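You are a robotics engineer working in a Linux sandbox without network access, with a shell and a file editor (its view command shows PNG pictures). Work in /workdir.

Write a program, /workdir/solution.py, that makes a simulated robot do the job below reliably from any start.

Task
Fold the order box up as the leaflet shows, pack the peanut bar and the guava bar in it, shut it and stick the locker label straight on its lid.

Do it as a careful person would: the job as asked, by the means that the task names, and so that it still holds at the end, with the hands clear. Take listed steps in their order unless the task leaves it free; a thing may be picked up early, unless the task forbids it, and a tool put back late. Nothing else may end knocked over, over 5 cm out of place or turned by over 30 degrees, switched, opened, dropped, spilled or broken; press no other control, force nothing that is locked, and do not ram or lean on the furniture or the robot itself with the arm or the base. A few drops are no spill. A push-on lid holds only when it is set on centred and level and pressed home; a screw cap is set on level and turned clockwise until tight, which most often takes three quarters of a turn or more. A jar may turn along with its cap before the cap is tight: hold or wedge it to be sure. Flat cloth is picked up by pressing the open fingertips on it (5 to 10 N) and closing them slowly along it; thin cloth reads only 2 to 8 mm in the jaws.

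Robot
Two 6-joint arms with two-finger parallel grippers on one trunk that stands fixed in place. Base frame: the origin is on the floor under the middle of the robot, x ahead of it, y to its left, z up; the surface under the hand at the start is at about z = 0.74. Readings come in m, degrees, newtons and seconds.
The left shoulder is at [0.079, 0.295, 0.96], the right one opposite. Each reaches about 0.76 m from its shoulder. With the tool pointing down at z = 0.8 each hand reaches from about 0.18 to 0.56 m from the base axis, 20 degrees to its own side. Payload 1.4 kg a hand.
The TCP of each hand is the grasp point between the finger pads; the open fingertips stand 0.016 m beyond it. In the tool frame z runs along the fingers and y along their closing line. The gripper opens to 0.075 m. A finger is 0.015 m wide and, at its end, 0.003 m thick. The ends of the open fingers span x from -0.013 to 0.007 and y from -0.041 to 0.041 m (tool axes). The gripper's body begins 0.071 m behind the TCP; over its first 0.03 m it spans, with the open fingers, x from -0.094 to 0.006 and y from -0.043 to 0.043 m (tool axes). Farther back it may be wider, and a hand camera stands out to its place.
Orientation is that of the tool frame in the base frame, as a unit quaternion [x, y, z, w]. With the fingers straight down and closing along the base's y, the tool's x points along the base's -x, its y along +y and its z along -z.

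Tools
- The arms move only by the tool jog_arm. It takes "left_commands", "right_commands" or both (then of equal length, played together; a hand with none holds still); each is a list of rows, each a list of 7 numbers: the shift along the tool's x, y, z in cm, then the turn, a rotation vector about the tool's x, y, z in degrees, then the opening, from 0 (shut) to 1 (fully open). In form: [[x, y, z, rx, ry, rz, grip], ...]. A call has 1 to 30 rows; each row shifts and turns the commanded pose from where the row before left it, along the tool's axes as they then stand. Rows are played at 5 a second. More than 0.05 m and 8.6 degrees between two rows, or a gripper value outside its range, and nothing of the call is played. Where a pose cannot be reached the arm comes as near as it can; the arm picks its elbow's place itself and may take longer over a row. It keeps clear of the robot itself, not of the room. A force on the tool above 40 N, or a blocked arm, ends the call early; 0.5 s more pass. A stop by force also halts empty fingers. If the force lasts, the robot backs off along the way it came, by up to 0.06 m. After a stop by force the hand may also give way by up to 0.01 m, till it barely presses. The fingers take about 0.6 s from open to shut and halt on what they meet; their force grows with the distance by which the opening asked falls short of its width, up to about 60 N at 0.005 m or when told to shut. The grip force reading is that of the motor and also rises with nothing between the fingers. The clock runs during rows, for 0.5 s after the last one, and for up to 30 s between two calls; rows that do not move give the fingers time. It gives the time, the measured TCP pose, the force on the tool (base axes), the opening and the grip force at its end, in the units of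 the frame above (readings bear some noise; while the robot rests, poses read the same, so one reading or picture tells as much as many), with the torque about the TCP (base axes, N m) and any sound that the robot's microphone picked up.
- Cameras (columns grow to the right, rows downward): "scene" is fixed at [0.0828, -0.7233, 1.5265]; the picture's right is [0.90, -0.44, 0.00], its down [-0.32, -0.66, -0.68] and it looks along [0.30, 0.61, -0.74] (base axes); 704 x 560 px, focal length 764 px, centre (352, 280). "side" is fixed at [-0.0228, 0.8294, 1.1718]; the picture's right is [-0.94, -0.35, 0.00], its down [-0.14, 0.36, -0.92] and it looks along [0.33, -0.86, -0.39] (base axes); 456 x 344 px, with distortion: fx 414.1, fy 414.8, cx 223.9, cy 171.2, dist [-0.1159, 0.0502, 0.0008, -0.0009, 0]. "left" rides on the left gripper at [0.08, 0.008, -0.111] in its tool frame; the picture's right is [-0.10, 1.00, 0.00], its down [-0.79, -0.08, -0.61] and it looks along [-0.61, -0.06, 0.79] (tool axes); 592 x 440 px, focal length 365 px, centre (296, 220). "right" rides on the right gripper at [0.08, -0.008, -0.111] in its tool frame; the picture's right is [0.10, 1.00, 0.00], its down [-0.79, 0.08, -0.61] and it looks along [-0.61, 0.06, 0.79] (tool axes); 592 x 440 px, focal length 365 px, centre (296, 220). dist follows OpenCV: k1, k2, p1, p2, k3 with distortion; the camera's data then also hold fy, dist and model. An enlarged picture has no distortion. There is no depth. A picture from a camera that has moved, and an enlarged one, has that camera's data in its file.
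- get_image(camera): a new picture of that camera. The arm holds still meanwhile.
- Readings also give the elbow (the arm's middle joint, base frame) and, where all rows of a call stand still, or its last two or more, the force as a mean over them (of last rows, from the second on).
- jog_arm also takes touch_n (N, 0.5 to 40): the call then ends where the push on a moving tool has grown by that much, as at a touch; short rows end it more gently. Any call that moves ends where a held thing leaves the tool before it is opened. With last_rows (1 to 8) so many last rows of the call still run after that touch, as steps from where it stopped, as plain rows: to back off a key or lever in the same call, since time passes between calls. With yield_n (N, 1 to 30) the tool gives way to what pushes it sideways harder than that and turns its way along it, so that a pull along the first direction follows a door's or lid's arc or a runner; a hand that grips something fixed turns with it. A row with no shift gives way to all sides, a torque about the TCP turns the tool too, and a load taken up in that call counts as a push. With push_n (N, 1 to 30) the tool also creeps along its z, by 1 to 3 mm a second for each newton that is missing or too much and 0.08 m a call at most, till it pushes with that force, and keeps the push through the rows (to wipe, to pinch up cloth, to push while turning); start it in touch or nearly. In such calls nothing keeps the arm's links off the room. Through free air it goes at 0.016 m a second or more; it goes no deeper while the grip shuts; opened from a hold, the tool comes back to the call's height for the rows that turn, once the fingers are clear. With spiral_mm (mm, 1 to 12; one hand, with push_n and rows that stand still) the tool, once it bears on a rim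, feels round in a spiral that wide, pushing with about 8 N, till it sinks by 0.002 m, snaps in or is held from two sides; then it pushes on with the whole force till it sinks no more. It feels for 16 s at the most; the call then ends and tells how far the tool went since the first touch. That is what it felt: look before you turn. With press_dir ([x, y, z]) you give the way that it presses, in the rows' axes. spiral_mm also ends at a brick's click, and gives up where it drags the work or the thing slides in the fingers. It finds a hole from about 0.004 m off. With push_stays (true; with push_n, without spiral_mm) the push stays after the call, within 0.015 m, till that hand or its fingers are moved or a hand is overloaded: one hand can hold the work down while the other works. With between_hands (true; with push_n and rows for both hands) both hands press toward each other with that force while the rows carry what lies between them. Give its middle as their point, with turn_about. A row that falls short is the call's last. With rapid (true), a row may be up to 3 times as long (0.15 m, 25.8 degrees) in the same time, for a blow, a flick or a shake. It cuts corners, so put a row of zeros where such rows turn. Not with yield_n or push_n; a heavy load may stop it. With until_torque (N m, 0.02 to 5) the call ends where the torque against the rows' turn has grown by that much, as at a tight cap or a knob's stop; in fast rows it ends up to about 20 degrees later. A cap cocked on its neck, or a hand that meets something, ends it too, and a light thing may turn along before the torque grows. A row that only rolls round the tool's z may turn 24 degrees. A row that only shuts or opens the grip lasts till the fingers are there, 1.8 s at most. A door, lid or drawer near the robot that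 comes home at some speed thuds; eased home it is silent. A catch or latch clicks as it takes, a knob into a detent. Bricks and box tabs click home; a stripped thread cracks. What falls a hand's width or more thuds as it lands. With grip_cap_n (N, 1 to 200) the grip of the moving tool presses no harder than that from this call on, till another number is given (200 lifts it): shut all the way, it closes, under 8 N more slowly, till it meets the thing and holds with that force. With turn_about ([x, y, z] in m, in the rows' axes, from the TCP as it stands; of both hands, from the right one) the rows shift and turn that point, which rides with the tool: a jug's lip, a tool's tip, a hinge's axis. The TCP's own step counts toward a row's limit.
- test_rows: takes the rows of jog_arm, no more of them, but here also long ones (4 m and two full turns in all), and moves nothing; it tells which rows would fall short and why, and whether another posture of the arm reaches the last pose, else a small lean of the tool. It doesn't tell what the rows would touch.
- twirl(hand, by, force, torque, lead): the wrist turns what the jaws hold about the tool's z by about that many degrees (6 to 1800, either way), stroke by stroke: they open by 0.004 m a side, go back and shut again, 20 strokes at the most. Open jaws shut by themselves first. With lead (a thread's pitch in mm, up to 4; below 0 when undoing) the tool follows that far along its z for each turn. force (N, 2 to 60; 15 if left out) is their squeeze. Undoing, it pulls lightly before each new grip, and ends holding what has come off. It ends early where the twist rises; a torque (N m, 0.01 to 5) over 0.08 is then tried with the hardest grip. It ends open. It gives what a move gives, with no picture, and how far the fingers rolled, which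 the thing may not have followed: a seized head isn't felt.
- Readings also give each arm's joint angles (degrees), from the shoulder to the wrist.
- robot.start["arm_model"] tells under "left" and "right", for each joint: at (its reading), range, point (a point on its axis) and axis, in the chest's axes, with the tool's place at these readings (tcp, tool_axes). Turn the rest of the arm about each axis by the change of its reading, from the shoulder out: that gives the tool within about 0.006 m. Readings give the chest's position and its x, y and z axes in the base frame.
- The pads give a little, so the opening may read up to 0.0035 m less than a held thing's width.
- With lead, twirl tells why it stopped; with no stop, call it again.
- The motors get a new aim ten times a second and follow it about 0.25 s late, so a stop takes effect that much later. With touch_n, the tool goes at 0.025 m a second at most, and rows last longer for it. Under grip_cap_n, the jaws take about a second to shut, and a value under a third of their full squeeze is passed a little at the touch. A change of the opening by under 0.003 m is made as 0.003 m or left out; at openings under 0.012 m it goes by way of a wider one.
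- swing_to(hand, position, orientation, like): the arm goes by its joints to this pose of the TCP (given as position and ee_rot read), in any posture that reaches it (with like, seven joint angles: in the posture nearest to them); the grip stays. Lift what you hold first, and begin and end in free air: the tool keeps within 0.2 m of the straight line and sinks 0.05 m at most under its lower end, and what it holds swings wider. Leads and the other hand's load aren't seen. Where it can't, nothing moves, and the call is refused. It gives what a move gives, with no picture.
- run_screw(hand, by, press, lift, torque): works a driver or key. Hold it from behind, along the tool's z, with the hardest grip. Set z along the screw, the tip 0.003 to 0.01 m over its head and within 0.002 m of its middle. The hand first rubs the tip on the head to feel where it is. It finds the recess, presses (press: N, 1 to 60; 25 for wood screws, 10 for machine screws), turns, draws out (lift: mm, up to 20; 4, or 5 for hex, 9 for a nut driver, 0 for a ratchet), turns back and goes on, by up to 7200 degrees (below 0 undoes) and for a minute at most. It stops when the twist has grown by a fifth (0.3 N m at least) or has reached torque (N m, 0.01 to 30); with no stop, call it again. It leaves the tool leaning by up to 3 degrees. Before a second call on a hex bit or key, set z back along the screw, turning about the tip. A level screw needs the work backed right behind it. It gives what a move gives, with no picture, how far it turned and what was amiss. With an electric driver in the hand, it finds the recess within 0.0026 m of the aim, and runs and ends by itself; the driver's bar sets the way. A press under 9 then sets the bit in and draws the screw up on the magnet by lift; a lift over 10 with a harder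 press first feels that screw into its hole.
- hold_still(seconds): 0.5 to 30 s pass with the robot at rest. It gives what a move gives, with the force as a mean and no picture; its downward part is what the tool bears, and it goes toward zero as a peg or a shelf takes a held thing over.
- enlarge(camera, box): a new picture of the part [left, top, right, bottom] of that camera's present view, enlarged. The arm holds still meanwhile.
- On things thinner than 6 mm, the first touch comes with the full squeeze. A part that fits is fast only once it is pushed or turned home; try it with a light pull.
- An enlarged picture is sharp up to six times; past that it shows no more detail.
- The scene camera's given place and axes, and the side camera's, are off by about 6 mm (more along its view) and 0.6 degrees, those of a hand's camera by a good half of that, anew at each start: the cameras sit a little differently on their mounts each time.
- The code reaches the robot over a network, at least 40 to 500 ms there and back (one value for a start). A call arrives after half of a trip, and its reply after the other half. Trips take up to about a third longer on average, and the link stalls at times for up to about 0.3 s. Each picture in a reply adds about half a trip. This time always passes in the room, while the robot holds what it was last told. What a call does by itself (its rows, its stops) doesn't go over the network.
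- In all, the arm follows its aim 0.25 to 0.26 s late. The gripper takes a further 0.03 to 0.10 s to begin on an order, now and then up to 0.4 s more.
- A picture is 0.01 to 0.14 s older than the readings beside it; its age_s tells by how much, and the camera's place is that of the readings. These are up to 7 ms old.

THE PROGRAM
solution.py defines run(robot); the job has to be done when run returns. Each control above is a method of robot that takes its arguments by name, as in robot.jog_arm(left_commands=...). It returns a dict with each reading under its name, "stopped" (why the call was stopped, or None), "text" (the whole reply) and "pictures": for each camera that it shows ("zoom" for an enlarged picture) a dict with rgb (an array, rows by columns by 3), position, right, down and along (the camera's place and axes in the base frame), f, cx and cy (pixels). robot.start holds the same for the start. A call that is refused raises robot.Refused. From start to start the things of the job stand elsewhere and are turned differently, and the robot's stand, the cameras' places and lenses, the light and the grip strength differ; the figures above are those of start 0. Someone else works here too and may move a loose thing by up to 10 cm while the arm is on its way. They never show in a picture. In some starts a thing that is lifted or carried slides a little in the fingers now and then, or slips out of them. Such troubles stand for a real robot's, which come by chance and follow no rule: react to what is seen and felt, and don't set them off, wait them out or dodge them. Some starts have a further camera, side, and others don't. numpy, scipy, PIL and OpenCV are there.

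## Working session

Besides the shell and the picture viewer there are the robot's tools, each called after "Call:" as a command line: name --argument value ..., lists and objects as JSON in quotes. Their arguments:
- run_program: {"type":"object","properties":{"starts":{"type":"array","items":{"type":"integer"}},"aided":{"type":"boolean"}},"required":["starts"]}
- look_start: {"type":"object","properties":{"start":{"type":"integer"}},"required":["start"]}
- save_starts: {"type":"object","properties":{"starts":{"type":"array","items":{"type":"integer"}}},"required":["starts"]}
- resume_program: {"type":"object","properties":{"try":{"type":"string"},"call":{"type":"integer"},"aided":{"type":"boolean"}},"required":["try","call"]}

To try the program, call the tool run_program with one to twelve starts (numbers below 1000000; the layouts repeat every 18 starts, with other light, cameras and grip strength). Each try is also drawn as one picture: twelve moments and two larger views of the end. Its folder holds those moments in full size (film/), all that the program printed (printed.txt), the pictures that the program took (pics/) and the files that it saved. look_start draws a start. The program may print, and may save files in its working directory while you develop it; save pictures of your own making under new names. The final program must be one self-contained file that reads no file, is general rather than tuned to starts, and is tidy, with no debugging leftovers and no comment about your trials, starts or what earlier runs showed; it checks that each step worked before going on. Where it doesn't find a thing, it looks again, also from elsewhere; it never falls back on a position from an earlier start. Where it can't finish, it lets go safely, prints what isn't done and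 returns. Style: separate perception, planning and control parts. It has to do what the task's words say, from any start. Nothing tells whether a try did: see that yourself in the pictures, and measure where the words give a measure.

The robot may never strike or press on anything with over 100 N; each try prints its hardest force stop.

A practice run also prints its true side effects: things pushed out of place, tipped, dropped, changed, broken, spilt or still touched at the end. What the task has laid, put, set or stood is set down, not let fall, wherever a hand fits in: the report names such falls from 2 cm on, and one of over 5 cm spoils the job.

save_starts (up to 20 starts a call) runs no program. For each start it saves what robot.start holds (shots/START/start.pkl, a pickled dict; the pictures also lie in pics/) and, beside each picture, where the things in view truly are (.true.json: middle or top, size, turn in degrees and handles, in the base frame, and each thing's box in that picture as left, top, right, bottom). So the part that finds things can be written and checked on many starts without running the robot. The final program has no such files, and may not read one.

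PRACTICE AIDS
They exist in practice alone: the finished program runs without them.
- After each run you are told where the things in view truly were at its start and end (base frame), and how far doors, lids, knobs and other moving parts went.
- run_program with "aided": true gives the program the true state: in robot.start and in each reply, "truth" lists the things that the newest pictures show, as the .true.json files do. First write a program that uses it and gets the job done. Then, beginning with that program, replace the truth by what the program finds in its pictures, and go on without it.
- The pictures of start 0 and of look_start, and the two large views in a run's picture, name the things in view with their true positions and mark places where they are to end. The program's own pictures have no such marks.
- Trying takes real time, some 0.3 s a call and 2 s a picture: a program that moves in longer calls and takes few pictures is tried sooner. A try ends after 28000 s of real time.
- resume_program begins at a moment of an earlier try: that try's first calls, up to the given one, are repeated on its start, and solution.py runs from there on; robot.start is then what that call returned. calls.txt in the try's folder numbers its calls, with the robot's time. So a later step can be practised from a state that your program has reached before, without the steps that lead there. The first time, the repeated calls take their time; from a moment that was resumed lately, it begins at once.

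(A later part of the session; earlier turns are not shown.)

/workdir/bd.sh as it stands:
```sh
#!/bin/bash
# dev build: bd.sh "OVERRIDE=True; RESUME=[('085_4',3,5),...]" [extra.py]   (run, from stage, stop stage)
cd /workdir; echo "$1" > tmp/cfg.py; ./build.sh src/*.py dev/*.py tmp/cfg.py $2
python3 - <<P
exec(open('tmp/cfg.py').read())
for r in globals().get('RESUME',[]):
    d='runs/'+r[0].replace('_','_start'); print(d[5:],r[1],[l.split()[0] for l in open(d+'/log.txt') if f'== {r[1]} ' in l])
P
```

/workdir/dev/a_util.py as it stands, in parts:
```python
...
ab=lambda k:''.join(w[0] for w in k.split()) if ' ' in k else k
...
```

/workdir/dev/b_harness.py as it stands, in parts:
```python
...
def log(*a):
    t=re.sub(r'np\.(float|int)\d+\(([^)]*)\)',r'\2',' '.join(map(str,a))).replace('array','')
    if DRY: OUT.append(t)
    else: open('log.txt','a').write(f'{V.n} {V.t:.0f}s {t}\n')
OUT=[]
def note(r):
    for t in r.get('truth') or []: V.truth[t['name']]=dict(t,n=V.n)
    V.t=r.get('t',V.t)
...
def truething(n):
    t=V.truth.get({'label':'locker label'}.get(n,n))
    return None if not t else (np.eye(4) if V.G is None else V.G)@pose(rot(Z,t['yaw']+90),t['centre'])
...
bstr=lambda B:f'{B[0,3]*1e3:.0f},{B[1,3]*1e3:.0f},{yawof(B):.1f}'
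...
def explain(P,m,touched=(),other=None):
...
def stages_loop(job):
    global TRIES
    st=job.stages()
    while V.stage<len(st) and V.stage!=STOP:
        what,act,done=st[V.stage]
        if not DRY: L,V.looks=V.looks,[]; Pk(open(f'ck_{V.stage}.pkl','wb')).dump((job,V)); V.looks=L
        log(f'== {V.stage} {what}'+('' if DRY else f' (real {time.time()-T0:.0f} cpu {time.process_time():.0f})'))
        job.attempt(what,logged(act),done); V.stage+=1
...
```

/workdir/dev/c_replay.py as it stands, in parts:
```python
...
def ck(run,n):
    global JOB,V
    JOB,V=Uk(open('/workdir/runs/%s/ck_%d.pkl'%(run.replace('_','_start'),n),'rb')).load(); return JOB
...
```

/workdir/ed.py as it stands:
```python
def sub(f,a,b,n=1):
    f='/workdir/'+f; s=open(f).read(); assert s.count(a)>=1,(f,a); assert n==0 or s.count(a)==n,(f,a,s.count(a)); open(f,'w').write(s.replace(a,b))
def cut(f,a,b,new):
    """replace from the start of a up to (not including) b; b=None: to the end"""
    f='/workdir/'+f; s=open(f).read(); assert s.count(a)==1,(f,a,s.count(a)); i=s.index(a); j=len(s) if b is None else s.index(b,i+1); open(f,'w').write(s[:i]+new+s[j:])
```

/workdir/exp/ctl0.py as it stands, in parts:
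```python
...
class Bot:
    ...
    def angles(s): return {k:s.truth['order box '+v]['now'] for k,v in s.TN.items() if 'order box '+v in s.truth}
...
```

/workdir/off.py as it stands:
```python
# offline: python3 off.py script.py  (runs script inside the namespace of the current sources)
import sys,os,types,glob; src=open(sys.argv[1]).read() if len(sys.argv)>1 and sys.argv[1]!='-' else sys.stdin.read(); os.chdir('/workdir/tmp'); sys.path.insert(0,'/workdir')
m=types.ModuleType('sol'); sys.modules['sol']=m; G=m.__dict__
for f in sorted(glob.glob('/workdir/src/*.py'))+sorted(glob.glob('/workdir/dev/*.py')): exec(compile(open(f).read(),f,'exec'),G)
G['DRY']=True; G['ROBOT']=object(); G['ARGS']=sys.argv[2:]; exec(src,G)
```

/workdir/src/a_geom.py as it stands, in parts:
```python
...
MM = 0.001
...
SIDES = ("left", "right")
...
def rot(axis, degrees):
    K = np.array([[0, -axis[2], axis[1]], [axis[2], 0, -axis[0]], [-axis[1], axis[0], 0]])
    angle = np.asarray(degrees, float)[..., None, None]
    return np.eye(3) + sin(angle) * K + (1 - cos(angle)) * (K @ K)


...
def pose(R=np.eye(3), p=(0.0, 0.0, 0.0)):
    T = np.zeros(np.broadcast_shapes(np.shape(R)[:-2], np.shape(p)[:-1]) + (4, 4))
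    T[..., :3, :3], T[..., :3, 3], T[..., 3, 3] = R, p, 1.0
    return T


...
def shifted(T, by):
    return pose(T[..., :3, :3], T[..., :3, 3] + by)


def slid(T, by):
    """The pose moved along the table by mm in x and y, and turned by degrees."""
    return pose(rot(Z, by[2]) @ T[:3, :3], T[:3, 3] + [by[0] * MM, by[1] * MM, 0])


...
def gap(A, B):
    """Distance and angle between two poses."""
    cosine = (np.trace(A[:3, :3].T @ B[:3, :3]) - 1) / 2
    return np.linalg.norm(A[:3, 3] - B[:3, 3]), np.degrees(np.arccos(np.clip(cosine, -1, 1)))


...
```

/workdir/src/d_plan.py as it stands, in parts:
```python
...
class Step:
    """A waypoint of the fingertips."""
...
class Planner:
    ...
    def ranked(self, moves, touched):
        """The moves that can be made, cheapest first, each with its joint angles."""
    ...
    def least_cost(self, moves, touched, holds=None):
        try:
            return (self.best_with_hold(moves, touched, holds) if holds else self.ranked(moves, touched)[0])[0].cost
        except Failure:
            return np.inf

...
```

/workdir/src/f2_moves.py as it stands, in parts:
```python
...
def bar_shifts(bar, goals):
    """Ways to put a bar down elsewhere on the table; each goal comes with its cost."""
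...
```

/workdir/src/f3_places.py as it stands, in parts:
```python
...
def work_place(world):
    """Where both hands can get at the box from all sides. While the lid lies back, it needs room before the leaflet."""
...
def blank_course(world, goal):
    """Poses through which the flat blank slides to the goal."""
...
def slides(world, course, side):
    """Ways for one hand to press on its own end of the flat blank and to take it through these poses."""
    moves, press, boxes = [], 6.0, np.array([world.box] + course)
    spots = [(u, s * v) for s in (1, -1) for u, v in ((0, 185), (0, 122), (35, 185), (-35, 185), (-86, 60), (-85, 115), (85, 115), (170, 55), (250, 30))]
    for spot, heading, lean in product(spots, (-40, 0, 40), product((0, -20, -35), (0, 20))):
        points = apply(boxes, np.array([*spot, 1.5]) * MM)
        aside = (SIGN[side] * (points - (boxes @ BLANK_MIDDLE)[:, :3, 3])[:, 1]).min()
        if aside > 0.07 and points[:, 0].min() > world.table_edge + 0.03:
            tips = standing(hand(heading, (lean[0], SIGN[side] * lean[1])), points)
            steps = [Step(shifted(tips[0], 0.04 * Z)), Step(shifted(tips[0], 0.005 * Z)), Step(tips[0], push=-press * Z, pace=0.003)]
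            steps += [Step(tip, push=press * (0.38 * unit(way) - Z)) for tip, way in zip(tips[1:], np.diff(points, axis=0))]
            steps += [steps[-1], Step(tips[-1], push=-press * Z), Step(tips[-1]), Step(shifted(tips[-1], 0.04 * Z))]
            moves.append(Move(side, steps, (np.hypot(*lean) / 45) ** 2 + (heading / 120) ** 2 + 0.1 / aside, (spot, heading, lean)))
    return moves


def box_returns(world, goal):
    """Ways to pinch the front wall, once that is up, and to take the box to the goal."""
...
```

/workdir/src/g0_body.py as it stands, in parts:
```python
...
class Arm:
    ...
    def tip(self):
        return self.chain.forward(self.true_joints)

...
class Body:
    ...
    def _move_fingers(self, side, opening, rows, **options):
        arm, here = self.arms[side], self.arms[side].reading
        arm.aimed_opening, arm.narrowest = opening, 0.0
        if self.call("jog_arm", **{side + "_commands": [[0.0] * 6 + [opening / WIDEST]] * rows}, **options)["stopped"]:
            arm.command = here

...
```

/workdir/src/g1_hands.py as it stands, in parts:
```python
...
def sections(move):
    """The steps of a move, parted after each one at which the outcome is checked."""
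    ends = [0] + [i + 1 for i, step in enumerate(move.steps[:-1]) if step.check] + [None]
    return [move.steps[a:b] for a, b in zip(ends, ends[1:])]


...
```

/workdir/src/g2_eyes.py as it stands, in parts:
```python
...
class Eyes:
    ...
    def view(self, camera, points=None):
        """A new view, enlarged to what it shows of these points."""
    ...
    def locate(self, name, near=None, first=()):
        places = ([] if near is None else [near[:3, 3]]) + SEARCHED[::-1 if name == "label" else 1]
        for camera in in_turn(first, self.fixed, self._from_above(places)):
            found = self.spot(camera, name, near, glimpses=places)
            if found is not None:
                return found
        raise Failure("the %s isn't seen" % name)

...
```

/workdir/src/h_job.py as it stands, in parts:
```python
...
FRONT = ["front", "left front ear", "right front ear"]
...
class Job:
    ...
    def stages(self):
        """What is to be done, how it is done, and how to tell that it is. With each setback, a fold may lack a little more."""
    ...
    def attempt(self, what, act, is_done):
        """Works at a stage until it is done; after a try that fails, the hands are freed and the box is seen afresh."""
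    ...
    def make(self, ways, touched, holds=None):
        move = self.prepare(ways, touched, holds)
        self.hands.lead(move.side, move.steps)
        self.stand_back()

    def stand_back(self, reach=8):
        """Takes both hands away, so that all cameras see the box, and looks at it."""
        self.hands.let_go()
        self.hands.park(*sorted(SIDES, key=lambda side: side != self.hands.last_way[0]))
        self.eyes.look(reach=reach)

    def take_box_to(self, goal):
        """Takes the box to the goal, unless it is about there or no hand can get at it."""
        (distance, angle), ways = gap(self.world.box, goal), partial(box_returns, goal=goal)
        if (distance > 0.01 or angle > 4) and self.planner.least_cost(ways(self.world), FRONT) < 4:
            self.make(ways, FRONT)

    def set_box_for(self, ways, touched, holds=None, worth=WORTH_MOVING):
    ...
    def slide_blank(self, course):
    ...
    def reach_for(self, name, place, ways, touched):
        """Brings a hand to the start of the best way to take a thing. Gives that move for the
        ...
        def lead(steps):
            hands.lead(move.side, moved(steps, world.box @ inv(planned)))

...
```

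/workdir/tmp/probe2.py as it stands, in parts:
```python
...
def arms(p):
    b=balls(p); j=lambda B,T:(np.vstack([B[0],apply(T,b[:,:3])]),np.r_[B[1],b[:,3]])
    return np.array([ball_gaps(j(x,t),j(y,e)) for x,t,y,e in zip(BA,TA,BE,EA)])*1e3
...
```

```bash
cd /workdir
cat > exp/e67.py <<'E'
def main(job):
    job.attempt(*job.stages()[0]); V.stage=0; w,h=job.world,job.hands; b=h.body; R=np.random.default_rng(V.key)
    def ways(bar):
        m=bar_shifts(bar,[(0,bar)]); return [replace(x,cost=x.cost+3*(x.note[0]!=(-30,0))) for x in m]
    for name,plans in (('peanut bar',((8,49.6),(12,49.6),(8,47),(5,49.6))),('guava bar',((8,49.6),(12,49.6),(20,49.6)))):
        try:
            for _ in range(3):
                move,w.bars[name]=job.reach_for(name,w.bars[name],ways,[name]); taking,laying=sections(move); side=move.side; a=h.arms[side]
                h.lead(side,taking[:3]); job.eyes.view(side)
                if np.linalg.norm((truething(name)-w.bars[name])[:2,3])<.009: break
                h.lead(side,taking[1::-1]); w.bars[name]=job.eyes.locate(name,w.bars[name])
        except Failure as e: log('X skip',name,e); continue
        o={p:[] for p in plans}
        for i in range(120):
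            cap,ask=p=plans[i%len(plans)]
            if i%7==6: h.lead(side,[Step(shifted(taking[2].tip@pose(rot(Z,R.uniform(-1,1)),(0,R.uniform(-.003,.003),0)),R.uniform(-.001,.004)*Z),.064)])
            b._move_fingers(side,.058,1,grip_cap_n=cap); q=a.opening*1e3; c=a.command; t=V.t; b._move_fingers(side,ask*MM,2); st=c is not a.command
            o[p].append('%.1f:%.1f/%.1f%s(%.1f)'%(q,a.opening*1e3,a.grip,'!'*st,V.t-t))
            if a.grip<.5: break
        for p in plans:
            if o[p]: log('X',name[0],p[0],p[1],' '.join(o[p]))
        b._move_fingers(side,.075,2); h.lead(side,taking[1::-1])
E
python3 sm.py 112 1 2 142 | cut -c1-2600; cat dev/b_harness.py | head -120
```

```text
S142: [1]; #65 bar_shifts L c1.3; spot left peanut bar 294,287,-56.4 E1.3,-1.0,-0.5 z-2; stopped in row 2 (left hand): the held thing left the tool; stopped in row 2 (left hand): the held thing left the tool; regain left 2,-1,-7; spot scene peanut bar 402,464,0.4 E1.5,1.1,0.2 z1; box 254,21,26.5; #85 bar_shifts L c0.2; spot left guava bar 435,334,-40.4 E1.1,0.0,-0.5 z-3; stopped in row 2 (left hand): the held thing left the tool; spot scene guava bar 435,339,0.0 E0.7,0.6,0.9 z0; #104 slide_blank L c1.0; #104 beside R c0.5; box 316,-40,-0.5; #114 slide_blank L c0.5; #114 beside R c0.7; box 332,-7,-20.2; #124 first_folds L c2.9; TILT7 bottom=7; TILT34 bottom=34 front=51; box 344,12,-7.3 bottom=0 front=46 back=30?; [2]; BOXTO 352,30,-12.0; why 2 right (90, (-12, 0), 40) step 11 68,43,-11,55,-11,-15 own 1 10; why 0 left (-60, (-12, 25), 40) step 1 -50,10,58,-3,-11,15 own 1 8; **2@160 no arm reaches there; BOXTO 352,30,-12.0; why 2 right (90, (-12, 0), 40) step 11 68,43,-11,55,-11,-15 own 1 10; why 0 left (-60, (-12, 25), 40) step 1 -50,10,58,-3,-11,15 own 1 8; **2@164 no arm reaches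 there; BOXTO 352,30,-12.0; why 2 right (90, (-12, 0), 40) step 11 68,43,-11,55,-11,-15 own 1 10; why 0 left (-60, (-12, 25), 40) step 1 -50,10,58,-3,-11,15 own 1 8; **2@168 no arm reaches there; **2@168 EXC; 305s real 562 cpu 61 pics 94
ROBOT=None; RESUME=None; OVERRIDE=False; STOP=None; DEVTRIES=None; WATCH={}; TRACE={}
class D: pass
def dev_init():
    global V; V=D(); V.n=0; V.t=0; V.fresh=0; V.truth={}; V.G=None; V.looks=[]; V.pics=[]; V.places={}; V.shown={}; V.stage=0; V.tb=None
def log(*a):
    t=re.sub(r'np\.(float|int)\d+\(([^)]*)\)',r'\2',' '.join(map(str,a))).replace('array','')
    if DRY: OUT.append(t)
    else: open('log.txt','a').write(f'{V.n} {V.t:.0f}s {t}\n')
OUT=[]
def note(r):
    for t in r.get('truth') or []: V.truth[t['name']]=dict(t,n=V.n)
    V.t=r.get('t',V.t)
def patch(cls,name):
    old=getattr(cls,name)
    def deco(f): setattr(cls,name,lambda *a,**k:f(old,*a,**k))
    return deco
@patch(Body,'call')
def _(old,s,name,**kw):
    V.n+=1
    if DRY:
        for a in s.arms.values(): a.q=a.aimed_q.copy(); a.opening=a.aimed_opening; a.grip=3.
        V.t+=.7+.2*len(kw.get('left_commands') or kw.get('right_commands') or [])+kw.get('seconds',0)
        return dict(stopped=None,text='')
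    if name not in('get_image','enlarge'): V.fresh=V.n
    r=old(s,name,**kw); note(r)
    if name=='enlarge': p=r['pictures']['zoom']; V.pics.append((V.n,kw['camera'],p['f'],p['cx'],p['cy']))
    elif 'left_position' in r:
        for l in r['text'].split('\n'):
            if l and not l.startswith(('t:','left_','right_','chest','left joints','right joints','stops so')): log('  >>',l[:110])
        if name in('jog_arm','hold_still') and V.stage and any(f.name=='lead' for f in traceback.extract_stack()): trace(s,r,name,kw)
    return r
def trace(b,r,name,kw):
    w=JOB.world; t=f'{V.stage} {V.n} '+('dwell' if name=='hold_still' else 'r%d'%len(kw.get('left_commands') or kw['right_commands'])); work=JOB.hands.last_way[0]
    for x,a in b.arms.items():
        if x+'_commands' in kw or name=='hold_still' and x==work: t+=f" |{x[0].upper()} {rr(apply(inv(w.box),a.tip[:3,3])*1e3)} e{rr((a.tip-a.aim)[:3,3]*1e3)} p{rr(a.push)} f{rr(a.exerted())} F{rr(r[x+'_force'])} o{a.opening*1e3:.0f}/{a.grip:.0f}"
    names=TRACE.get(V.stage)
    if names and work and (name=='hold_still' or work+'_commands' in kw) and w.worked:
        JOB.eyes.view('side' if work=='left' and 'side' in JOB.eyes.fixed else 'scene',around(b.arms[work].tip[:3,3]+.02*Z,.075)); B,A=trueangles(w)
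        t+=' || '+' '.join(f'{ab(n)}={A[n]:.0f}' for n in A if ab(n) in names.split())+('' if B is None or apart(V.G@B,w.box)<.003 else ' B'+dpose(V.G@B,w.box))
    open('trace.txt','a').write(t+'\n')
@patch(Body,'regain')
def _(old,s,side):
    a=s.arms[side]; e=rr((a.tip-a.aim)[:3,3]*1e3); r=old(s,side); log('   regain',side,e,'' if r else 'REFUSED'); return r
def fresh(n): return V.truth.get(n,{'n':-1})['n']>=V.fresh
def truebox(w):
    T=V.truth
    if not fresh('order box'): return None,0
    b=T['order box']; a=b['yaw']+90; c=np.array(b['centre']); A=[];Bq=[]; tip=np.degrees(np.arcsin(np.clip((c[2]-.7415)/.0565,0,1))) if b['tilt']>2 and V.stage<=3 else 0.
    if tip and b['tilt']<40: tip=b['tilt']
    f=lambda u:.0565+(u-.0565)*cos(tip)
    if w.box is not None: a0=yawof(w.box); a=a0+wrap(a-a0,180)
    for n,p in (('left outer wall',(0,.0932)),('right outer wall',(0,-.0932)),('front wall',(-.0565,0)),('back wall',(.0565,0))):
        if fresh('order box '+n): A.append(p); Bq.append(T['order box '+n]['pivot'][:2])
    A=np.array(A+[(0,0.)]);A[:,0]=f(A[:,0]);Bq=np.array(Bq+[c[:2]])
    if len(A)>3:
        a0,b0=A-A.mean(0),Bq-Bq.mean(0); a2=np.degrees(np.arctan2((a0[:,0]*b0[:,1]-a0[:,1]*b0[:,0]).sum(),(a0*b0).sum())); a+=np.clip(wrap(a2-a),-.5,.5)
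    R=rot(Z,a); return pose(R,[*(Bq-A@R[:2,:2].T).mean(0),.7415]),tip
def trueangles(w):
    B,tip=truebox(w); A={k:V.truth['order box '+v]['now'] for k,v in TN.items() if fresh('order box '+v)}
    if B is not None: A['bottom']=tip
    if 'back' in A: A['back']-=tip
    return B,A
def truething(n):
    t=V.truth.get({'label':'locker label'}.get(n,n))
    return None if not t else (np.eye(4) if V.G is None else V.G)@pose(rot(Z,t['yaw']+90),t['centre'])
dpose=lambda A,B,p=360:rr([*((A-B)[:2,3]*1e3),wrap(yawof(A)-yawof(B),p)],1)
bstr=lambda B:f'{B[0,3]*1e3:.0f},{B[1,3]*1e3:.0f},{yawof(B):.1f}'
@patch(Eyes,'view')
def _(old,s,camera,*a,**k):
    v=old(s,camera,*a,**k); v.rec=dict(pic=V.pics[-1],run=os.path.basename(os.getcwd()),place=v.place,white=s.white[camera],doubt=v.doubt); V.places[V.n]=v.place; V.views.append(v) if hasattr(V,'views') else 0; return v
@patch(Fit,'support')
def _(old,s,*a):
    r=old(s,*a)
    if not a and 'V' in globals(): V.sup=r
    return r
@patch(Eyes,'look')
def _(old,s,*a,**k):
    w=s.world
    if DRY: w.worked={}; return 0.
    rec=dict(box=w.box,angles=dict(w.angles),worked=dict(w.worked),fast=set(w.fast),k=k,stage=V.stage,arms={x:(m.true_joints,m.opening,m.model.values) for x,m in s.body.arms.items()}); V.views=[]; err=None; t0=time.process_time()
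    try: d=old(s,*a,**k)
    except Failure as e: err=e; d=0.
    B,A=trueangles(w); rec.update(n=V.n,views=[v.rec for v in V.views],est=(w.box,dict(w.angles))); del V.views; t=''; bad=False
    if B is not None and V.G is not None:
        B=V.G@B; bad=apart(B,w.box)>.005; t=f' E{dpose(w.box,B)}'*int(apart(B,w.box)>.0025); tl=V.truth['order box']['tilt']; t+=f' TILT{tl}'*(tl>1)
    rec['true']=(B if V.G is not None else None,A); V.looks.append(rec)
    for n in NAMES:
        e=w.angles[n]; x=A.get(n); wrong=x is not None and abs(e-x)>(12 if n.endswith(('top','inner')) else 5)
        if wrong or abs((e if x is None else x)-V.shown.get(n,0))>(1.5 if n in('front','back') else 2.5): t+=f' {ab(n)}={e:.0f}?' if x is None else f' {ab(n)}={x:.0f}'+f'(!{e:.0f})'*int(wrong); V.shown[n]=e if x is None else x
        if wrong and OVERRIDE: w.angles[n]=x
    if V.tb is None or apart(V.tb,w.box)>.002: t=' box '+bstr(w.box)+t; V.tb=w.box
    if t or V.sup[1]<.55: log(f'   look {V.sup[1]:.2f}{t}')
    if OVERRIDE and (bad or err) and B is not None: w.box=B; w.worked={}; return apart(B,rec['box'])
    if err: raise err
    return d
@patch(Eyes,'spot')
def _(old,s,camera,name,near=None,*a,**k):
    if DRY: return near
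    r=old(s,camera,name,near,*a,**k); T=truething(name)
    if r is None or T is None or V.G is not None and (V.stage or np.linalg.norm((r-T)[:2,3])>.003): log('   spot',camera,name,'None' if r is None else bstr(r)+('' if T is None else ' E'+dpose(r,T,180)+' z%.0f'%((r-T)[2,3]*1e3)))
    return r
@patch(Eyes,'is_in_box')
def _(old,s,n):
    if DRY: return True
    r=old(s,n); t=V.truth[n]; log('   in box',r,rr(apply(inv(s.world.box)@V.G,t['centre'])*1e3),'yaw %.0f'%wrap(t['yaw']+90-yawof(s.world.box),180),'tilt',t['tilt']); return r
@patch(Eyes,'measure_arms')
def _(old,s):
    old(s); s.view('scene',around(s.world.box[:3,3],.1)) if V.truth else 0; B=truebox(s.world)[0]
    if B is not None: V.G=s.world.box@inv(B)
    log('   cal %.2f'%s.misfit,*(rr(a.model.values[3,:5],1) for a in s.body.arms.values()),'G',dpose(s.world.box,B) if B is not None else '')
@patch(Eyes,'_take_shot')
def _(old,s,*a):
    r=old(s,*a)
    if not r: log('   shot failed',a,rr(V.sup,2))
    return r
@patch(Eyes,'survey')
def _(old,s):
    old(s); w=s.world; log('   edge %.3f'%w.table_edge,'leaflet',None if w.leaflet is None else bstr(w.leaflet))
def explain(P,m,touched=(),other=None):
    ch=P.arms[m.side].chain; q=ch.inverse(np.array([s.tip for s in m.steps])); o={}; op=np.array([s.opening for s in m.steps])
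```

```bash
cd /workdir && cat src/b_model.py src/c0_world.py | head -170; sed -n 120,235p dev/b_harness.py | cut -c1-330
```

```text
# ----------------------------------------------------------------------------------------------
# The order box: rigid panels on creases. Its frame lies in the middle of the bottom panel,
# with x toward the lid, y to the left and z up.
# ----------------------------------------------------------------------------------------------

CARD = 0.003  # thickness of the board


class Panel:
    """A panel as it lies in the flat blank. Corners are in mm; a third entry marks that the
    edge from that corner on is a crease and not a cut."""

    def __init__(self, parent, pivot, axis, corners, holes=()):
        self.parent = parent
        self.pivot = np.array([pivot[0], pivot[1], 0.0]) / 1000
        self.axis = np.asarray(axis, float)
        self.outline = np.array([[c[0], c[1], 0.0] for c in corners]) / 1000
        self.holes = [np.array([[c[0], c[1], 0.0] for c in hole]) / 1000 for hole in holes]
        self.edges = np.vstack([self._sample(self.outline, [len(c) == 2 for c in corners], 1.0)]
                               + [self._sample(hole, [True] * len(hole), -1.0) for hole in self.holes])
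        self.outward = np.cross(Z, self.axis)

    @staticmethod
    def _sample(loop, is_cut, outward, spacing=0.004):
        """Rows of a point on the edge, the way out of the panel there, and whether the edge is cut."""
        following, rows = np.roll(loop, -1, axis=0), []
        outward *= np.sign(np.cross(loop, following)[:, 2].sum())
        for a, b, cut in zip(loop, following, is_cut):
            count = int(np.linalg.norm(b - a) / spacing + 0.1)
            rows += [[*(a + (i + 0.5) / count * (b - a)), *(outward * np.cross(unit(b - a), Z)), cut] for i in range(count)]
        return rows


def make_panels():
    c = "crease"
    notch = [(-115.3 + 10.5 * np.sin(a), 10.5 * np.cos(a)) for a in np.linspace(0, np.pi, 7)]
    corner = [(255 + 22 * np.sin(a), 55.7 + 22 * np.cos(a)) for a in np.linspace(0, np.pi / 2, 6)]
    slots = [[(a * 18, b * 84.6), (a * 42, b * 84.6), (a * 42, b * 89), (a * 18, b * 89)]
             for a in (1, -1) for b in (1, -1)]
    panels = {
        "bottom": Panel("table", (56.5, 0), Y,
                        [(56.5, 93.2, c), (-56.5, 93.2, c), (-56.5, -93.2, c), (56.5, -93.2, c)], slots),
        "front": Panel("bottom", (-56.5, 0), Y,
                       [(-56.5, 90, c), (-115.3, 90)] + notch + [(-115.3, -90, c), (-56.5, -90, c)]),
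        "back": Panel("table", (56.5, 0), -Y, [(56.5, 90, c), (114.2, 90, c), (114.2, -90, c), (56.5, -90, c)]),
        "lid": Panel("back", (114.2, 0), -Y, [(114.2, 82, c), (223.6, 82, c), (223.6, -82, c), (114.2, -82, c)]),
        "tuck": Panel("lid", (223.6, 0), -Y,
                      [(223.6, 77.7)] + corner + [(u, -v) for u, v in corner[::-1]] + [(223.6, -77.7, c)]),
    }
    ear = [(113, 90), (111.1, 118.2), (96.9, 143), (64, 143), (59.5, 138.4), (59.5, 90, c)]
    wing = [(218.8, 82), (201.5, 131.5), (164, 131.5), (149, 122.8), (137, 113.8), (126.2, 103), (120, 92.4),
            (118, 82, c)]
    inner = [(54.3, 158.1), (51, 215), (41, 215), (39, 218.3), (21, 218.3), (19, 215)]
    inner += [(-u, v) for u, v in inner[:0:-1]] + [(-54.3, 158.1, c)]
    outer = [(58.3, 93.2), (58.3, 151.3, c), (-58.3, 151.3), (-58.3, 93.2, c)]
    top = [(54.5, 151.3), (54.5, 158.1, c), (-54.5, 158.1), (-54.5, 151.3, c)]
    for side, s in SIGN.items():
        def mirrored(corners, along=1.0):
            return [(along * p[0], s * p[1]) + tuple(p[2:]) for p in corners]
        panels[side + " front ear"] = Panel("front", (0, s * 90), s * X, mirrored(ear, -1.0))
        panels[side + " back ear"] = Panel("back", (0, s * 90), s * X, mirrored(ear))
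        panels[side + " wing"] = Panel("lid", (0, s * 82), s * X, mirrored(wing))
        panels[side + " outer"] = Panel("bottom", (0, s * 93.2), s * X, mirrored(outer))
        panels[side + " top"] = Panel(side + " outer", (0, s * 151.3), s * X, mirrored(top))
        panels[side + " inner"] = Panel(side + " top", (0, s * 158.1), s * X, mirrored(inner))
    return panels


PANELS = make_panels()


def side_panels(side):
    return [side + part for part in (" outer", " top", " inner", " front ear", " back ear")]


def bend_range(name):
    """The least and the greatest angle that a crease takes."""
    return {"bottom": (0, 90), "ear": (-70, 112), "outer": (0, 90.5), "top": (0, 95), "inner": (0, 110), "lid": (-14, 91.5),
            "wing": (-90, 165)}.get(name.split()[-1], (0, 165))


def panel_frames(angles, box=np.eye(4)):
    """For each panel, the pose that carries its points in the flat blank to where they are.
    The bottom's angle, like the back wall's, is that by which it is tipped up about the crease between them."""
    frames = {}
    for name, panel in PANELS.items():
        frames[name] = frames.get(panel.parent, box) @ turn_about(panel.pivot, panel.axis, angles.get(name, 0.0))
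    return frames
# ----------------------------------------------------------------------------------------------
# The work place
# ----------------------------------------------------------------------------------------------

BARS = ("peanut bar", "guava bar")
BAR = np.array([0.085, 0.052, 0.017])
FEEDER = np.array([0.143, 0.12, 0.075])  # with the label that stands out from it
LEAFLET_LEAN = 25
SHELF_FRONT, SHELF_TOP = 0.15, 0.894  # both arms stand on this shelf


class Failure(Exception):
    """A step that didn't work or can't be made."""


class FellShort(Failure):
    """A move that the robot cut short to keep clear of itself."""


@dataclass
class Block:
    frame: np.ndarray
    half: np.ndarray
    berth: float = 0.025  # the room that an arm should leave to it
    weight: float = 4.0

    def gaps(self, balls):
        local = np.abs(apply(inv(self.frame).astype(np.float32), balls[0])) - np.float32(self.half)
        x, y, z = np.moveaxis(local, -1, 0)
        outside = np.sqrt(np.maximum(x, 0) ** 2 + np.maximum(y, 0) ** 2 + np.maximum(z, 0) ** 2)
        return outside + np.minimum(np.maximum(np.maximum(x, y), z), 0) - balls[1]


class World:
    """What is known of the work place."""

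    crease_strength = 0.9  # N m for each metre of crease

    def __init__(self):
        self.box = None
        self.angles = dict.fromkeys(PANELS, 0.0)
        self.worked = {}  # the creases that have been bent since they were last seen, with the range of that
        self.fast = set()  # and those that can't move any more
        self.bars = {}  # the poses of those that aren't packed
        self.carried = None
        self.label = None  # its pose on the feeder, with x toward the feeder
        self.leaflet = None
        self.table_edge = None

    def blocks(self):
        """The things that stand in an arm's way, apart from the box."""
        blocks = {name: Block(bar, BAR / 2, 0.012, 2.0) for name, bar in self.bars.items() if name != self.carried}
        if self.label is not None:
            blocks["feeder"] = Block(self.label @ pose(p=(0.048, 0, -FEEDER[2] / 2)), FEEDER / 2)
        if self.leaflet is not None:
            blocks["leaflet"] = Block(self.leaflet @ pose(rot(Y, LEAFLET_LEAN)) @ pose(p=(0.05, 0, 0.15)), np.array([0.05, 0.215, 0.16]))
        return blocks

    def bend(self, angles):
        for name, angle in angles.items():
            passed = [angle, self.angles[name], *self.worked.get(name, ())]
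            self.angles[name], self.worked[name] = angle, (min(passed), max(passed))

    @property
    def is_flat(self):
        return not self.worked and not any(self.angles.values())

    @property
    def levelled(self):
        """The creases that move when the bottom is pressed down; the weight of the lid may have tipped it up."""
        return {"bottom": 0.0, "back": self.angles["back"] + self.angles["bottom"]} if self.angles["bottom"] > 4 else {}

    def frames(self, **moved):
        return panel_frames({**self.angles, **moved}, self.box)

    def corners(self):
        return np.vstack([apply(frame, PANELS[name].outline) for name, frame in self.frames().items()])
    ch=P.arms[m.side].chain; q=ch.inverse(np.array([s.tip for s in m.steps])); o={}; op=np.array([s.opening for s in m.steps])
    for i,s in enumerate(m.steps):
        g,b=P.gaps(arm_balls(ch,q[i],s.opening),s,touched)
        for n in g:
            if g[n]<b[n].berth*.5: o[ab(n)]=min(o.get(ab(n),(99,0)),(int(g[n]*1e3),i))
    if other:
        a=P.arms[other.side]; g=ball_gaps(arm_balls(ch,q,op),arm_balls(a.chain,a.chain.inverse(other.steps[-1].tip),other.steps[-1].opening))
        if g.min()<.022: o['ARM']=(int(g.min()*1e3),int(g.argmin()))
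    g=P.own_room(m.side,q,op,np.array([s.push for s in m.steps]))
    if g.min()<.015: o['OWN']=(int(g.min()*1e3),int(g.argmin()))
    mg=joint_margin(P.as_read(m.side,q)).min()
    return f'{m.side[0].upper()} {m.note} c{m.cost:.1f} '+' '.join(f'{k}:{v[0]}@{v[1]}' for k,v in o.items())+f' margin{mg:.0f}'*int(mg<8)
def why(P,moves,n=2):
    o=[]
    for m in moves:
        ch=P.arms[m.side].chain; q=ch.inverse(np.array([s.tip for s in m.steps])); j=joint_margin(P.as_read(m.side,q)); sh=np.nan_to_num(P.own_room(m.side,q,np.array([s.opening for s in m.steps]),np.array([s.push for s in m.steps])),nan=1)
        o.append((min(j.min(),sh.min()*1e3-8),m.side,m.note,'step',int(j.argmin()),rr(q[j.argmin()]),'own',int(sh.argmin()),int(sh.min()*1e3)))
    for e in sorted(o,key=lambda e:-e[0])[:n]: log('  why %.0f'%e[0],*e[1:])
def caller():
    f=sys._getframe(3); w=f.f_locals.get('ways'); return getattr(getattr(w,'func',w),'__name__',f.f_code.co_name)
@patch(Planner,'best')
def _(old,s,moves,touched,*a,**k):
    c=caller()
    if c[0]=='_' or c in('withdraw','park'): return old(s,moves,touched,*a,**k)
    try: m=old(s,moves,touched,*a,**k)
    except Failure:
        if c!='can_pack': why(s,moves)
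        raise
    if c!='can_pack': log(' #',c,explain(s,m,touched))
    return m
@patch(Planner,'best_beside')
def _(old,s,moves,touched,other,*a):
    m=old(s,moves,touched,other,*a)
    if caller() not in('make_way','withdraw'): log(' #  beside',explain(s,m,touched))
    elif np.linalg.norm((m.steps[0].tip[:3,3]-MIDDLE)[:2])>.4: log(' #  far rest',m.side,'%.1f'%m.cost)
    return m
@patch(Eyes,'held_strip')
def _(old,s,g,m):
    if DRY:
        o=s.hands.planner.best_beside(s._overviews(g[:3,3],g[:3,2]),(),m,.06); s.hands.travel(o.side,o.steps[0].tip,WIDEST); log('   view',rr(unit((o.steps[0].tip@s.body.arms[o.side].model.mount-g)[:3,3])@g[:3,:3],2)); return g
    r=old(s,g,m); t=V.truth['locker label']; T=truething('label'); L=g@STRIP_TO_LABEL; F=pose(rot(Z,yawof(L)),L[:3,3]); loc=lambda p:rr(apply(inv(F),p)*1e3)
    log('   held true',loc(T[:3,3]),'yaw %.1f tilt %d'%(wrap(yawof(T)-yawof(F),180),t['tilt']),'seen',None if r is None else loc((r@STRIP_TO_LABEL)[:3,3])+' yaw/roll'+rr(np.degrees((inv(F)@r)[[0,2],1])*[-1,1],1)); return r
@patch(Eyes,'label_on')
def _(old,s,lid): return lid if DRY else old(s,lid)
@patch(Planner,'best_with_hold')
def _(old,s,moves,touched,holds):
    if caller()=='least_cost': return old(s,moves,touched,holds)
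    try: m,h=old(s,moves,touched,holds)
    except Failure: why(s,moves); raise
    log(' #',caller(),explain(s,m,touched,h),'| hold','same' if JOB.hands.has_hold(h) else explain(s,replace(h,steps=h.steps[-1:]),h.pinches)); return m,h
@patch(Planner,'way')
def _(old,s,side,*a,**k):
    r=old(s,side,*a,**k)
    if r[1]>4:
        A=s.arms[side]; O=s.arms[OTHER[side]]; b=arm_balls(A.chain,r[0],a[1]); g,_=s.gaps(b,Step(None),()); g['ARM']=ball_gaps(b,arm_balls(O.chain,O.true_joints,O.opening)); g['OWN']=s.own_room(side,r[0],a[1])
        log('   WAY',side,'%.1f'%r[1],sys._getframe(4).f_code.co_name,*(f'{ab(n)}:{v.min()*1e3:.0f}@{v.argmin()}' for n,v in g.items() if v.min()<(.02 if n.isupper() else .008)))
    return r
@patch(Hands,'lead')
def _(old,s,side,steps):
    W=WATCH.get(V.stage)
    if DRY or not W or len(steps)<W.get('min',8): return old(s,side,steps)
    for i,st in enumerate(steps):
        old(s,side,[st]); a=s.arms[side]
        for c in W.get('cams',['scene']): JOB.eyes.view(c,around(a.tip[:3,3],W.get('r',.07)) if c not in SIDES else None)
        B,A=trueangles(s.world)
        log(f'     {i}',' '.join(f'{ab(n)}={A[n]:.0f}' for n in W['names'] if n in A),'tip',rr(apply(inv(s.world.box),a.tip[:3,3])*1e3),'e',rr((a.tip-a.aim)[:3,3]*1e3),'f',rr(a.exerted(),1),'o%.0f'%(a.opening*1e3),'' if B is None else 'B'+dpose(V.G@B,s.world.box)+' t%d'%V.truth['order box']['tilt'])
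@patch(Job,'take_box_to')
def _(old,s,g):
    if gap(g,s.world.box)[0]>.01 or gap(g,s.world.box)[1]>4: log('   BOXTO',bstr(g))
    return old(s,g)
class Pk(pickle.Pickler):
    def persistent_id(s,o):
        if isinstance(o,type) and globals().get(o.__name__) is o and o.__module__==Body.__module__: return o.__name__
        if o is ROBOT: return 'ROBOT'
class Uk(pickle.Unpickler):
    def persistent_load(s,i): return globals()[i]
def logged(act):
    def f():
        try: act()
        except Failure as e: log('  FAIL',e,[x.name for x in traceback.extract_tb(e.__traceback__) if x.name not in('f','_','<lambda>','expect')]); raise
    return f
def stages_loop(job):
    global TRIES
    st=job.stages()
    while V.stage<len(st) and V.stage!=STOP:
        what,act,done=st[V.stage]
        if not DRY: L,V.looks=V.looks,[]; Pk(open(f'ck_{V.stage}.pkl','wb')).dump((job,V)); V.looks=L
        log(f'== {V.stage} {what}'+('' if DRY else f' (real {time.time()-T0:.0f} cpu {time.process_time():.0f})'))
        job.attempt(what,logged(act),done); V.stage+=1
def final():
    for c in JOB.eyes.fixed: JOB.eyes.view(c,around(JOB.world.box[:3,3]+.04*Z,.12))
    B,A=trueangles(JOB.world); L=V.truth['locker label']
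    return 'label '+rr(apply(inv(B),L['centre'])*1e3)+' yaw %.0f tilt %d'%(wrap(L['yaw']+90-yawof(B),180),L['tilt'])+''.join(f' {ab(n)}={A[n]:.0f}' for n in A if abs(A[n]-90)>2.5 and n!='bottom')
def refresh(j):
    b=j.hands.body; b.robot=D(); b.robot.start={'pictures':j.eyes.first}; j.hands.rests={s:j.hands._rests(s) for s in SIDES}; b.robot=ROBOT; j.__dict__.setdefault('label_taken',False); j.hands.__dict__.setdefault('last_way',(None,None)); j.planner.setbacks=[]; j.world.worked=conv(j.world.worked,j.world.angles)
def run(robot):
    global ROBOT,JOB,V,T0,STOP; ROBOT=robot; dev_init(); T0=time.time()
    try:
        if RESUME:
            C=[(Uk(open('/workdir/runs/%s/ck_%d.pkl'%(r[0].replace('_','_start'),r[1]),'rb')).load(),r) for r in RESUME]
            (JOB,V),r=min(C,key=lambda c:abs(c[0][1].t-robot.start['t'])+100*sum(np.abs((a.reading@TIP_TO_TCP)[:3,3]-robot.start.get(s+'_position',0)).sum() for s,a in c[0][0].hands.arms.items())); refresh(JOB); log('resumed',r,robot.start['t'])
            if len(r)>2: STOP=r[2]
        else: note(robot.start); JOB=Job(robot)
        globals().get('main',stages_loop)(JOB); log('DONE' if STOP is None else 'STOPPED')
    except Exception as e: log('EXC',repr(e),[(f.name,f.lineno) for f in traceback.extract_tb(e.__traceback__) if f.name not in('f','_','<lambda>')][2:])
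    if V.stage>19 and SHUT and V.G is not None: log('FINAL',final())
    log(f'end real {time.time()-T0:.0f} cpu {time.process_time():.0f} pics {len(V.pics)}'); pickle.dump(dict(looks=V.looks,pics=V.pics,places=V.places),open('looks.pkl','wb'))
def dry(S,show=True,edge=None):
    global JOB,expect,ROBOT; dev_init(); OUT.clear(); ROBOT=R=D(); R.start=pickle.load(open(f'/workdir/shots/{S}/start.pkl','rb')); R.Refused=KeyError
    job=JOB=Job(R); w=job.world; V.truth={k:dict(v,n=0) for k,v in start_truth(S).items()}; w.box=truebox(w)[0]
    w.bars={n:truething(n) for n in BARS}; w.label=truething('label'); w.table_edge,w.leaflet=pickle.load(open('/workdir/tmp/lay.pkl','rb'))[S]
    job.surveyed=True; V.stage=1; expect=lambda c,o:None; job.hands.park(*SIDES)
    try: stages_loop(job)
    except Failure as e: log('EXC',e)
    log('t=%.0f calls %d'%(V.t,V.n))
    if show: print('\n'.join(OUT))
```

```bash
cd /workdir && python3 - <<'E'
from ed import *
sub('src/f3_places.py','''    """Ways for one hand to press on its own end of the flat blank and to take it through these poses."""
    moves, press, boxes = [], 6.0, np.array([world.box] + course)
    spots = [(u, s * v) for s in (1, -1) for u, v in ((0, 185), (0, 122), (35, 185), (-35, 185), (-86, 60), (-85, 115), (85, 115), (170, 55), (250, 30))]
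    for spot,''','''    """Ways for one hand to press on its own end of the blank, where that lies flat, and to take it through these poses."""
    moves, press, boxes = [], 6.0, np.array([world.box] + course)
    spots = [(0, 185), (0, 122), (35, 185), (-35, 185)] + [(-86, 60), (-85, 115), (85, 115), (170, 55), (250, 30)] * (world.angles["front"] < 5)
    spots += [(u, -v) for u, v in spots]
    for spot,''')
sub('src/h_job.py','''        """Takes the box to the goal, unless it is about there or no hand can get at it."""
        (distance, angle), ways = gap(self.world.box, goal), partial(box_returns, goal=goal)
        if (distance > 0.01 or angle > 4) and self.planner.least_cost(ways(self.world), FRONT) < 4:
            self.make(ways, FRONT)
''','''        """Takes the box to the goal by its front wall or else by its flat side panels, unless it is about there."""
        world, (distance, angle), ways = self.world, gap(self.world.box, goal), partial(box_returns, goal=goal)
        if distance < 0.01 and angle < 4:
            return
        if self.planner.least_cost(ways(world), FRONT) < 4 + 3 * len(self.planner.setbacks):
            self.make(ways, FRONT)
        elif all(world.angles[side + " outer"] < 3 for side in SIDES):
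            self.slide_blank(blank_course(world, goal))
            self.stand_back(20)
''')
E
sed -i 's/\* (world.angles\["front"\] < 5)/* int(world.angles["front"] < 5)/' src/f3_places.py
python3 off.py <<'E' 2>&1 | cut -c1-220 | tail -40
job=ck('112_142',2); w=job.world
print(bstr(w.box),{ab(k):round(v) for k,v in w.angles.items() if v}, bstr(work_place(w)))
g=slid(work_place(w),(0,0,-12))
try:
    for m,q in job.planner.ranked(box_returns(w,g),FRONT)[:3]: print(explain(job.planner,m,FRONT))
except Failure as e: print(e)
V.stage=2; STOP=5; expect=lambda c,o:None
try: stages_loop(job)
except Failure as e: print(e)
print('\n'.join(OUT))
E
```

```text
344,12,-7.3 {'bottom': 0, 'front': 45, 'back': 30, 'lid': 1, 'tuck': 0, 'lfe': 0, 'lbe': 0, 'lw': 0, 'lo': 1, 'lt': 0, 'li': 0, 'rfe': 0, 'rbe': 0, 'rw': 0, 'ro': 1, 'rt': 0, 'ri': 0} 352,30,0.0
no arm reaches there
== 2 front wall
   BOXTO 352,30,-12.0
 # slide_blank L ((-35, 185), 0, (0, 0)) c0.5 
 #  beside R ((35, -185), 0, (0, 0)) c0.6 
 # front_wall_folds L (-60, (-12, 25), 40) c0.4  | hold R (25, -50, 1.5, 90) c0.0 
== 3 back wall
   BOXTO 332,30,0.0
 # box_returns L (1, 0, 38) c0.0 
 # back_wall_folds R (90, 0) c3.8  | hold L (10, 200, 1.5, 0) c0.2 
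== 4 left back ear
   BOXTO 364,35,0.0
 # box_returns L (1, 0, 38) c0.0 
 # ear_folds L (0, 0) c0.8  | hold R (10, -190, 1.5, 0) c0.2 
```

```bash
cd /workdir && python3 - <<'E'
from ed import *
sub('src/h_job.py','''            self.make(ways, FRONT)
        elif all(world.angles[side + " outer"] < 3 for side in SIDES):
            self.slide_blank(blank_course(world, goal))
''','''            return self.make(ways, FRONT)
        course = blank_course(world, goal)
        if all(world.angles[side + " outer"] < 3 and self.planner.least_cost(slides(world, course, side), ()) < 4 for side in SIDES):
            self.slide_blank(course)
''')
E
./bd.sh "TRIES=3" exp/e67.py
```

```text
(no output)
```

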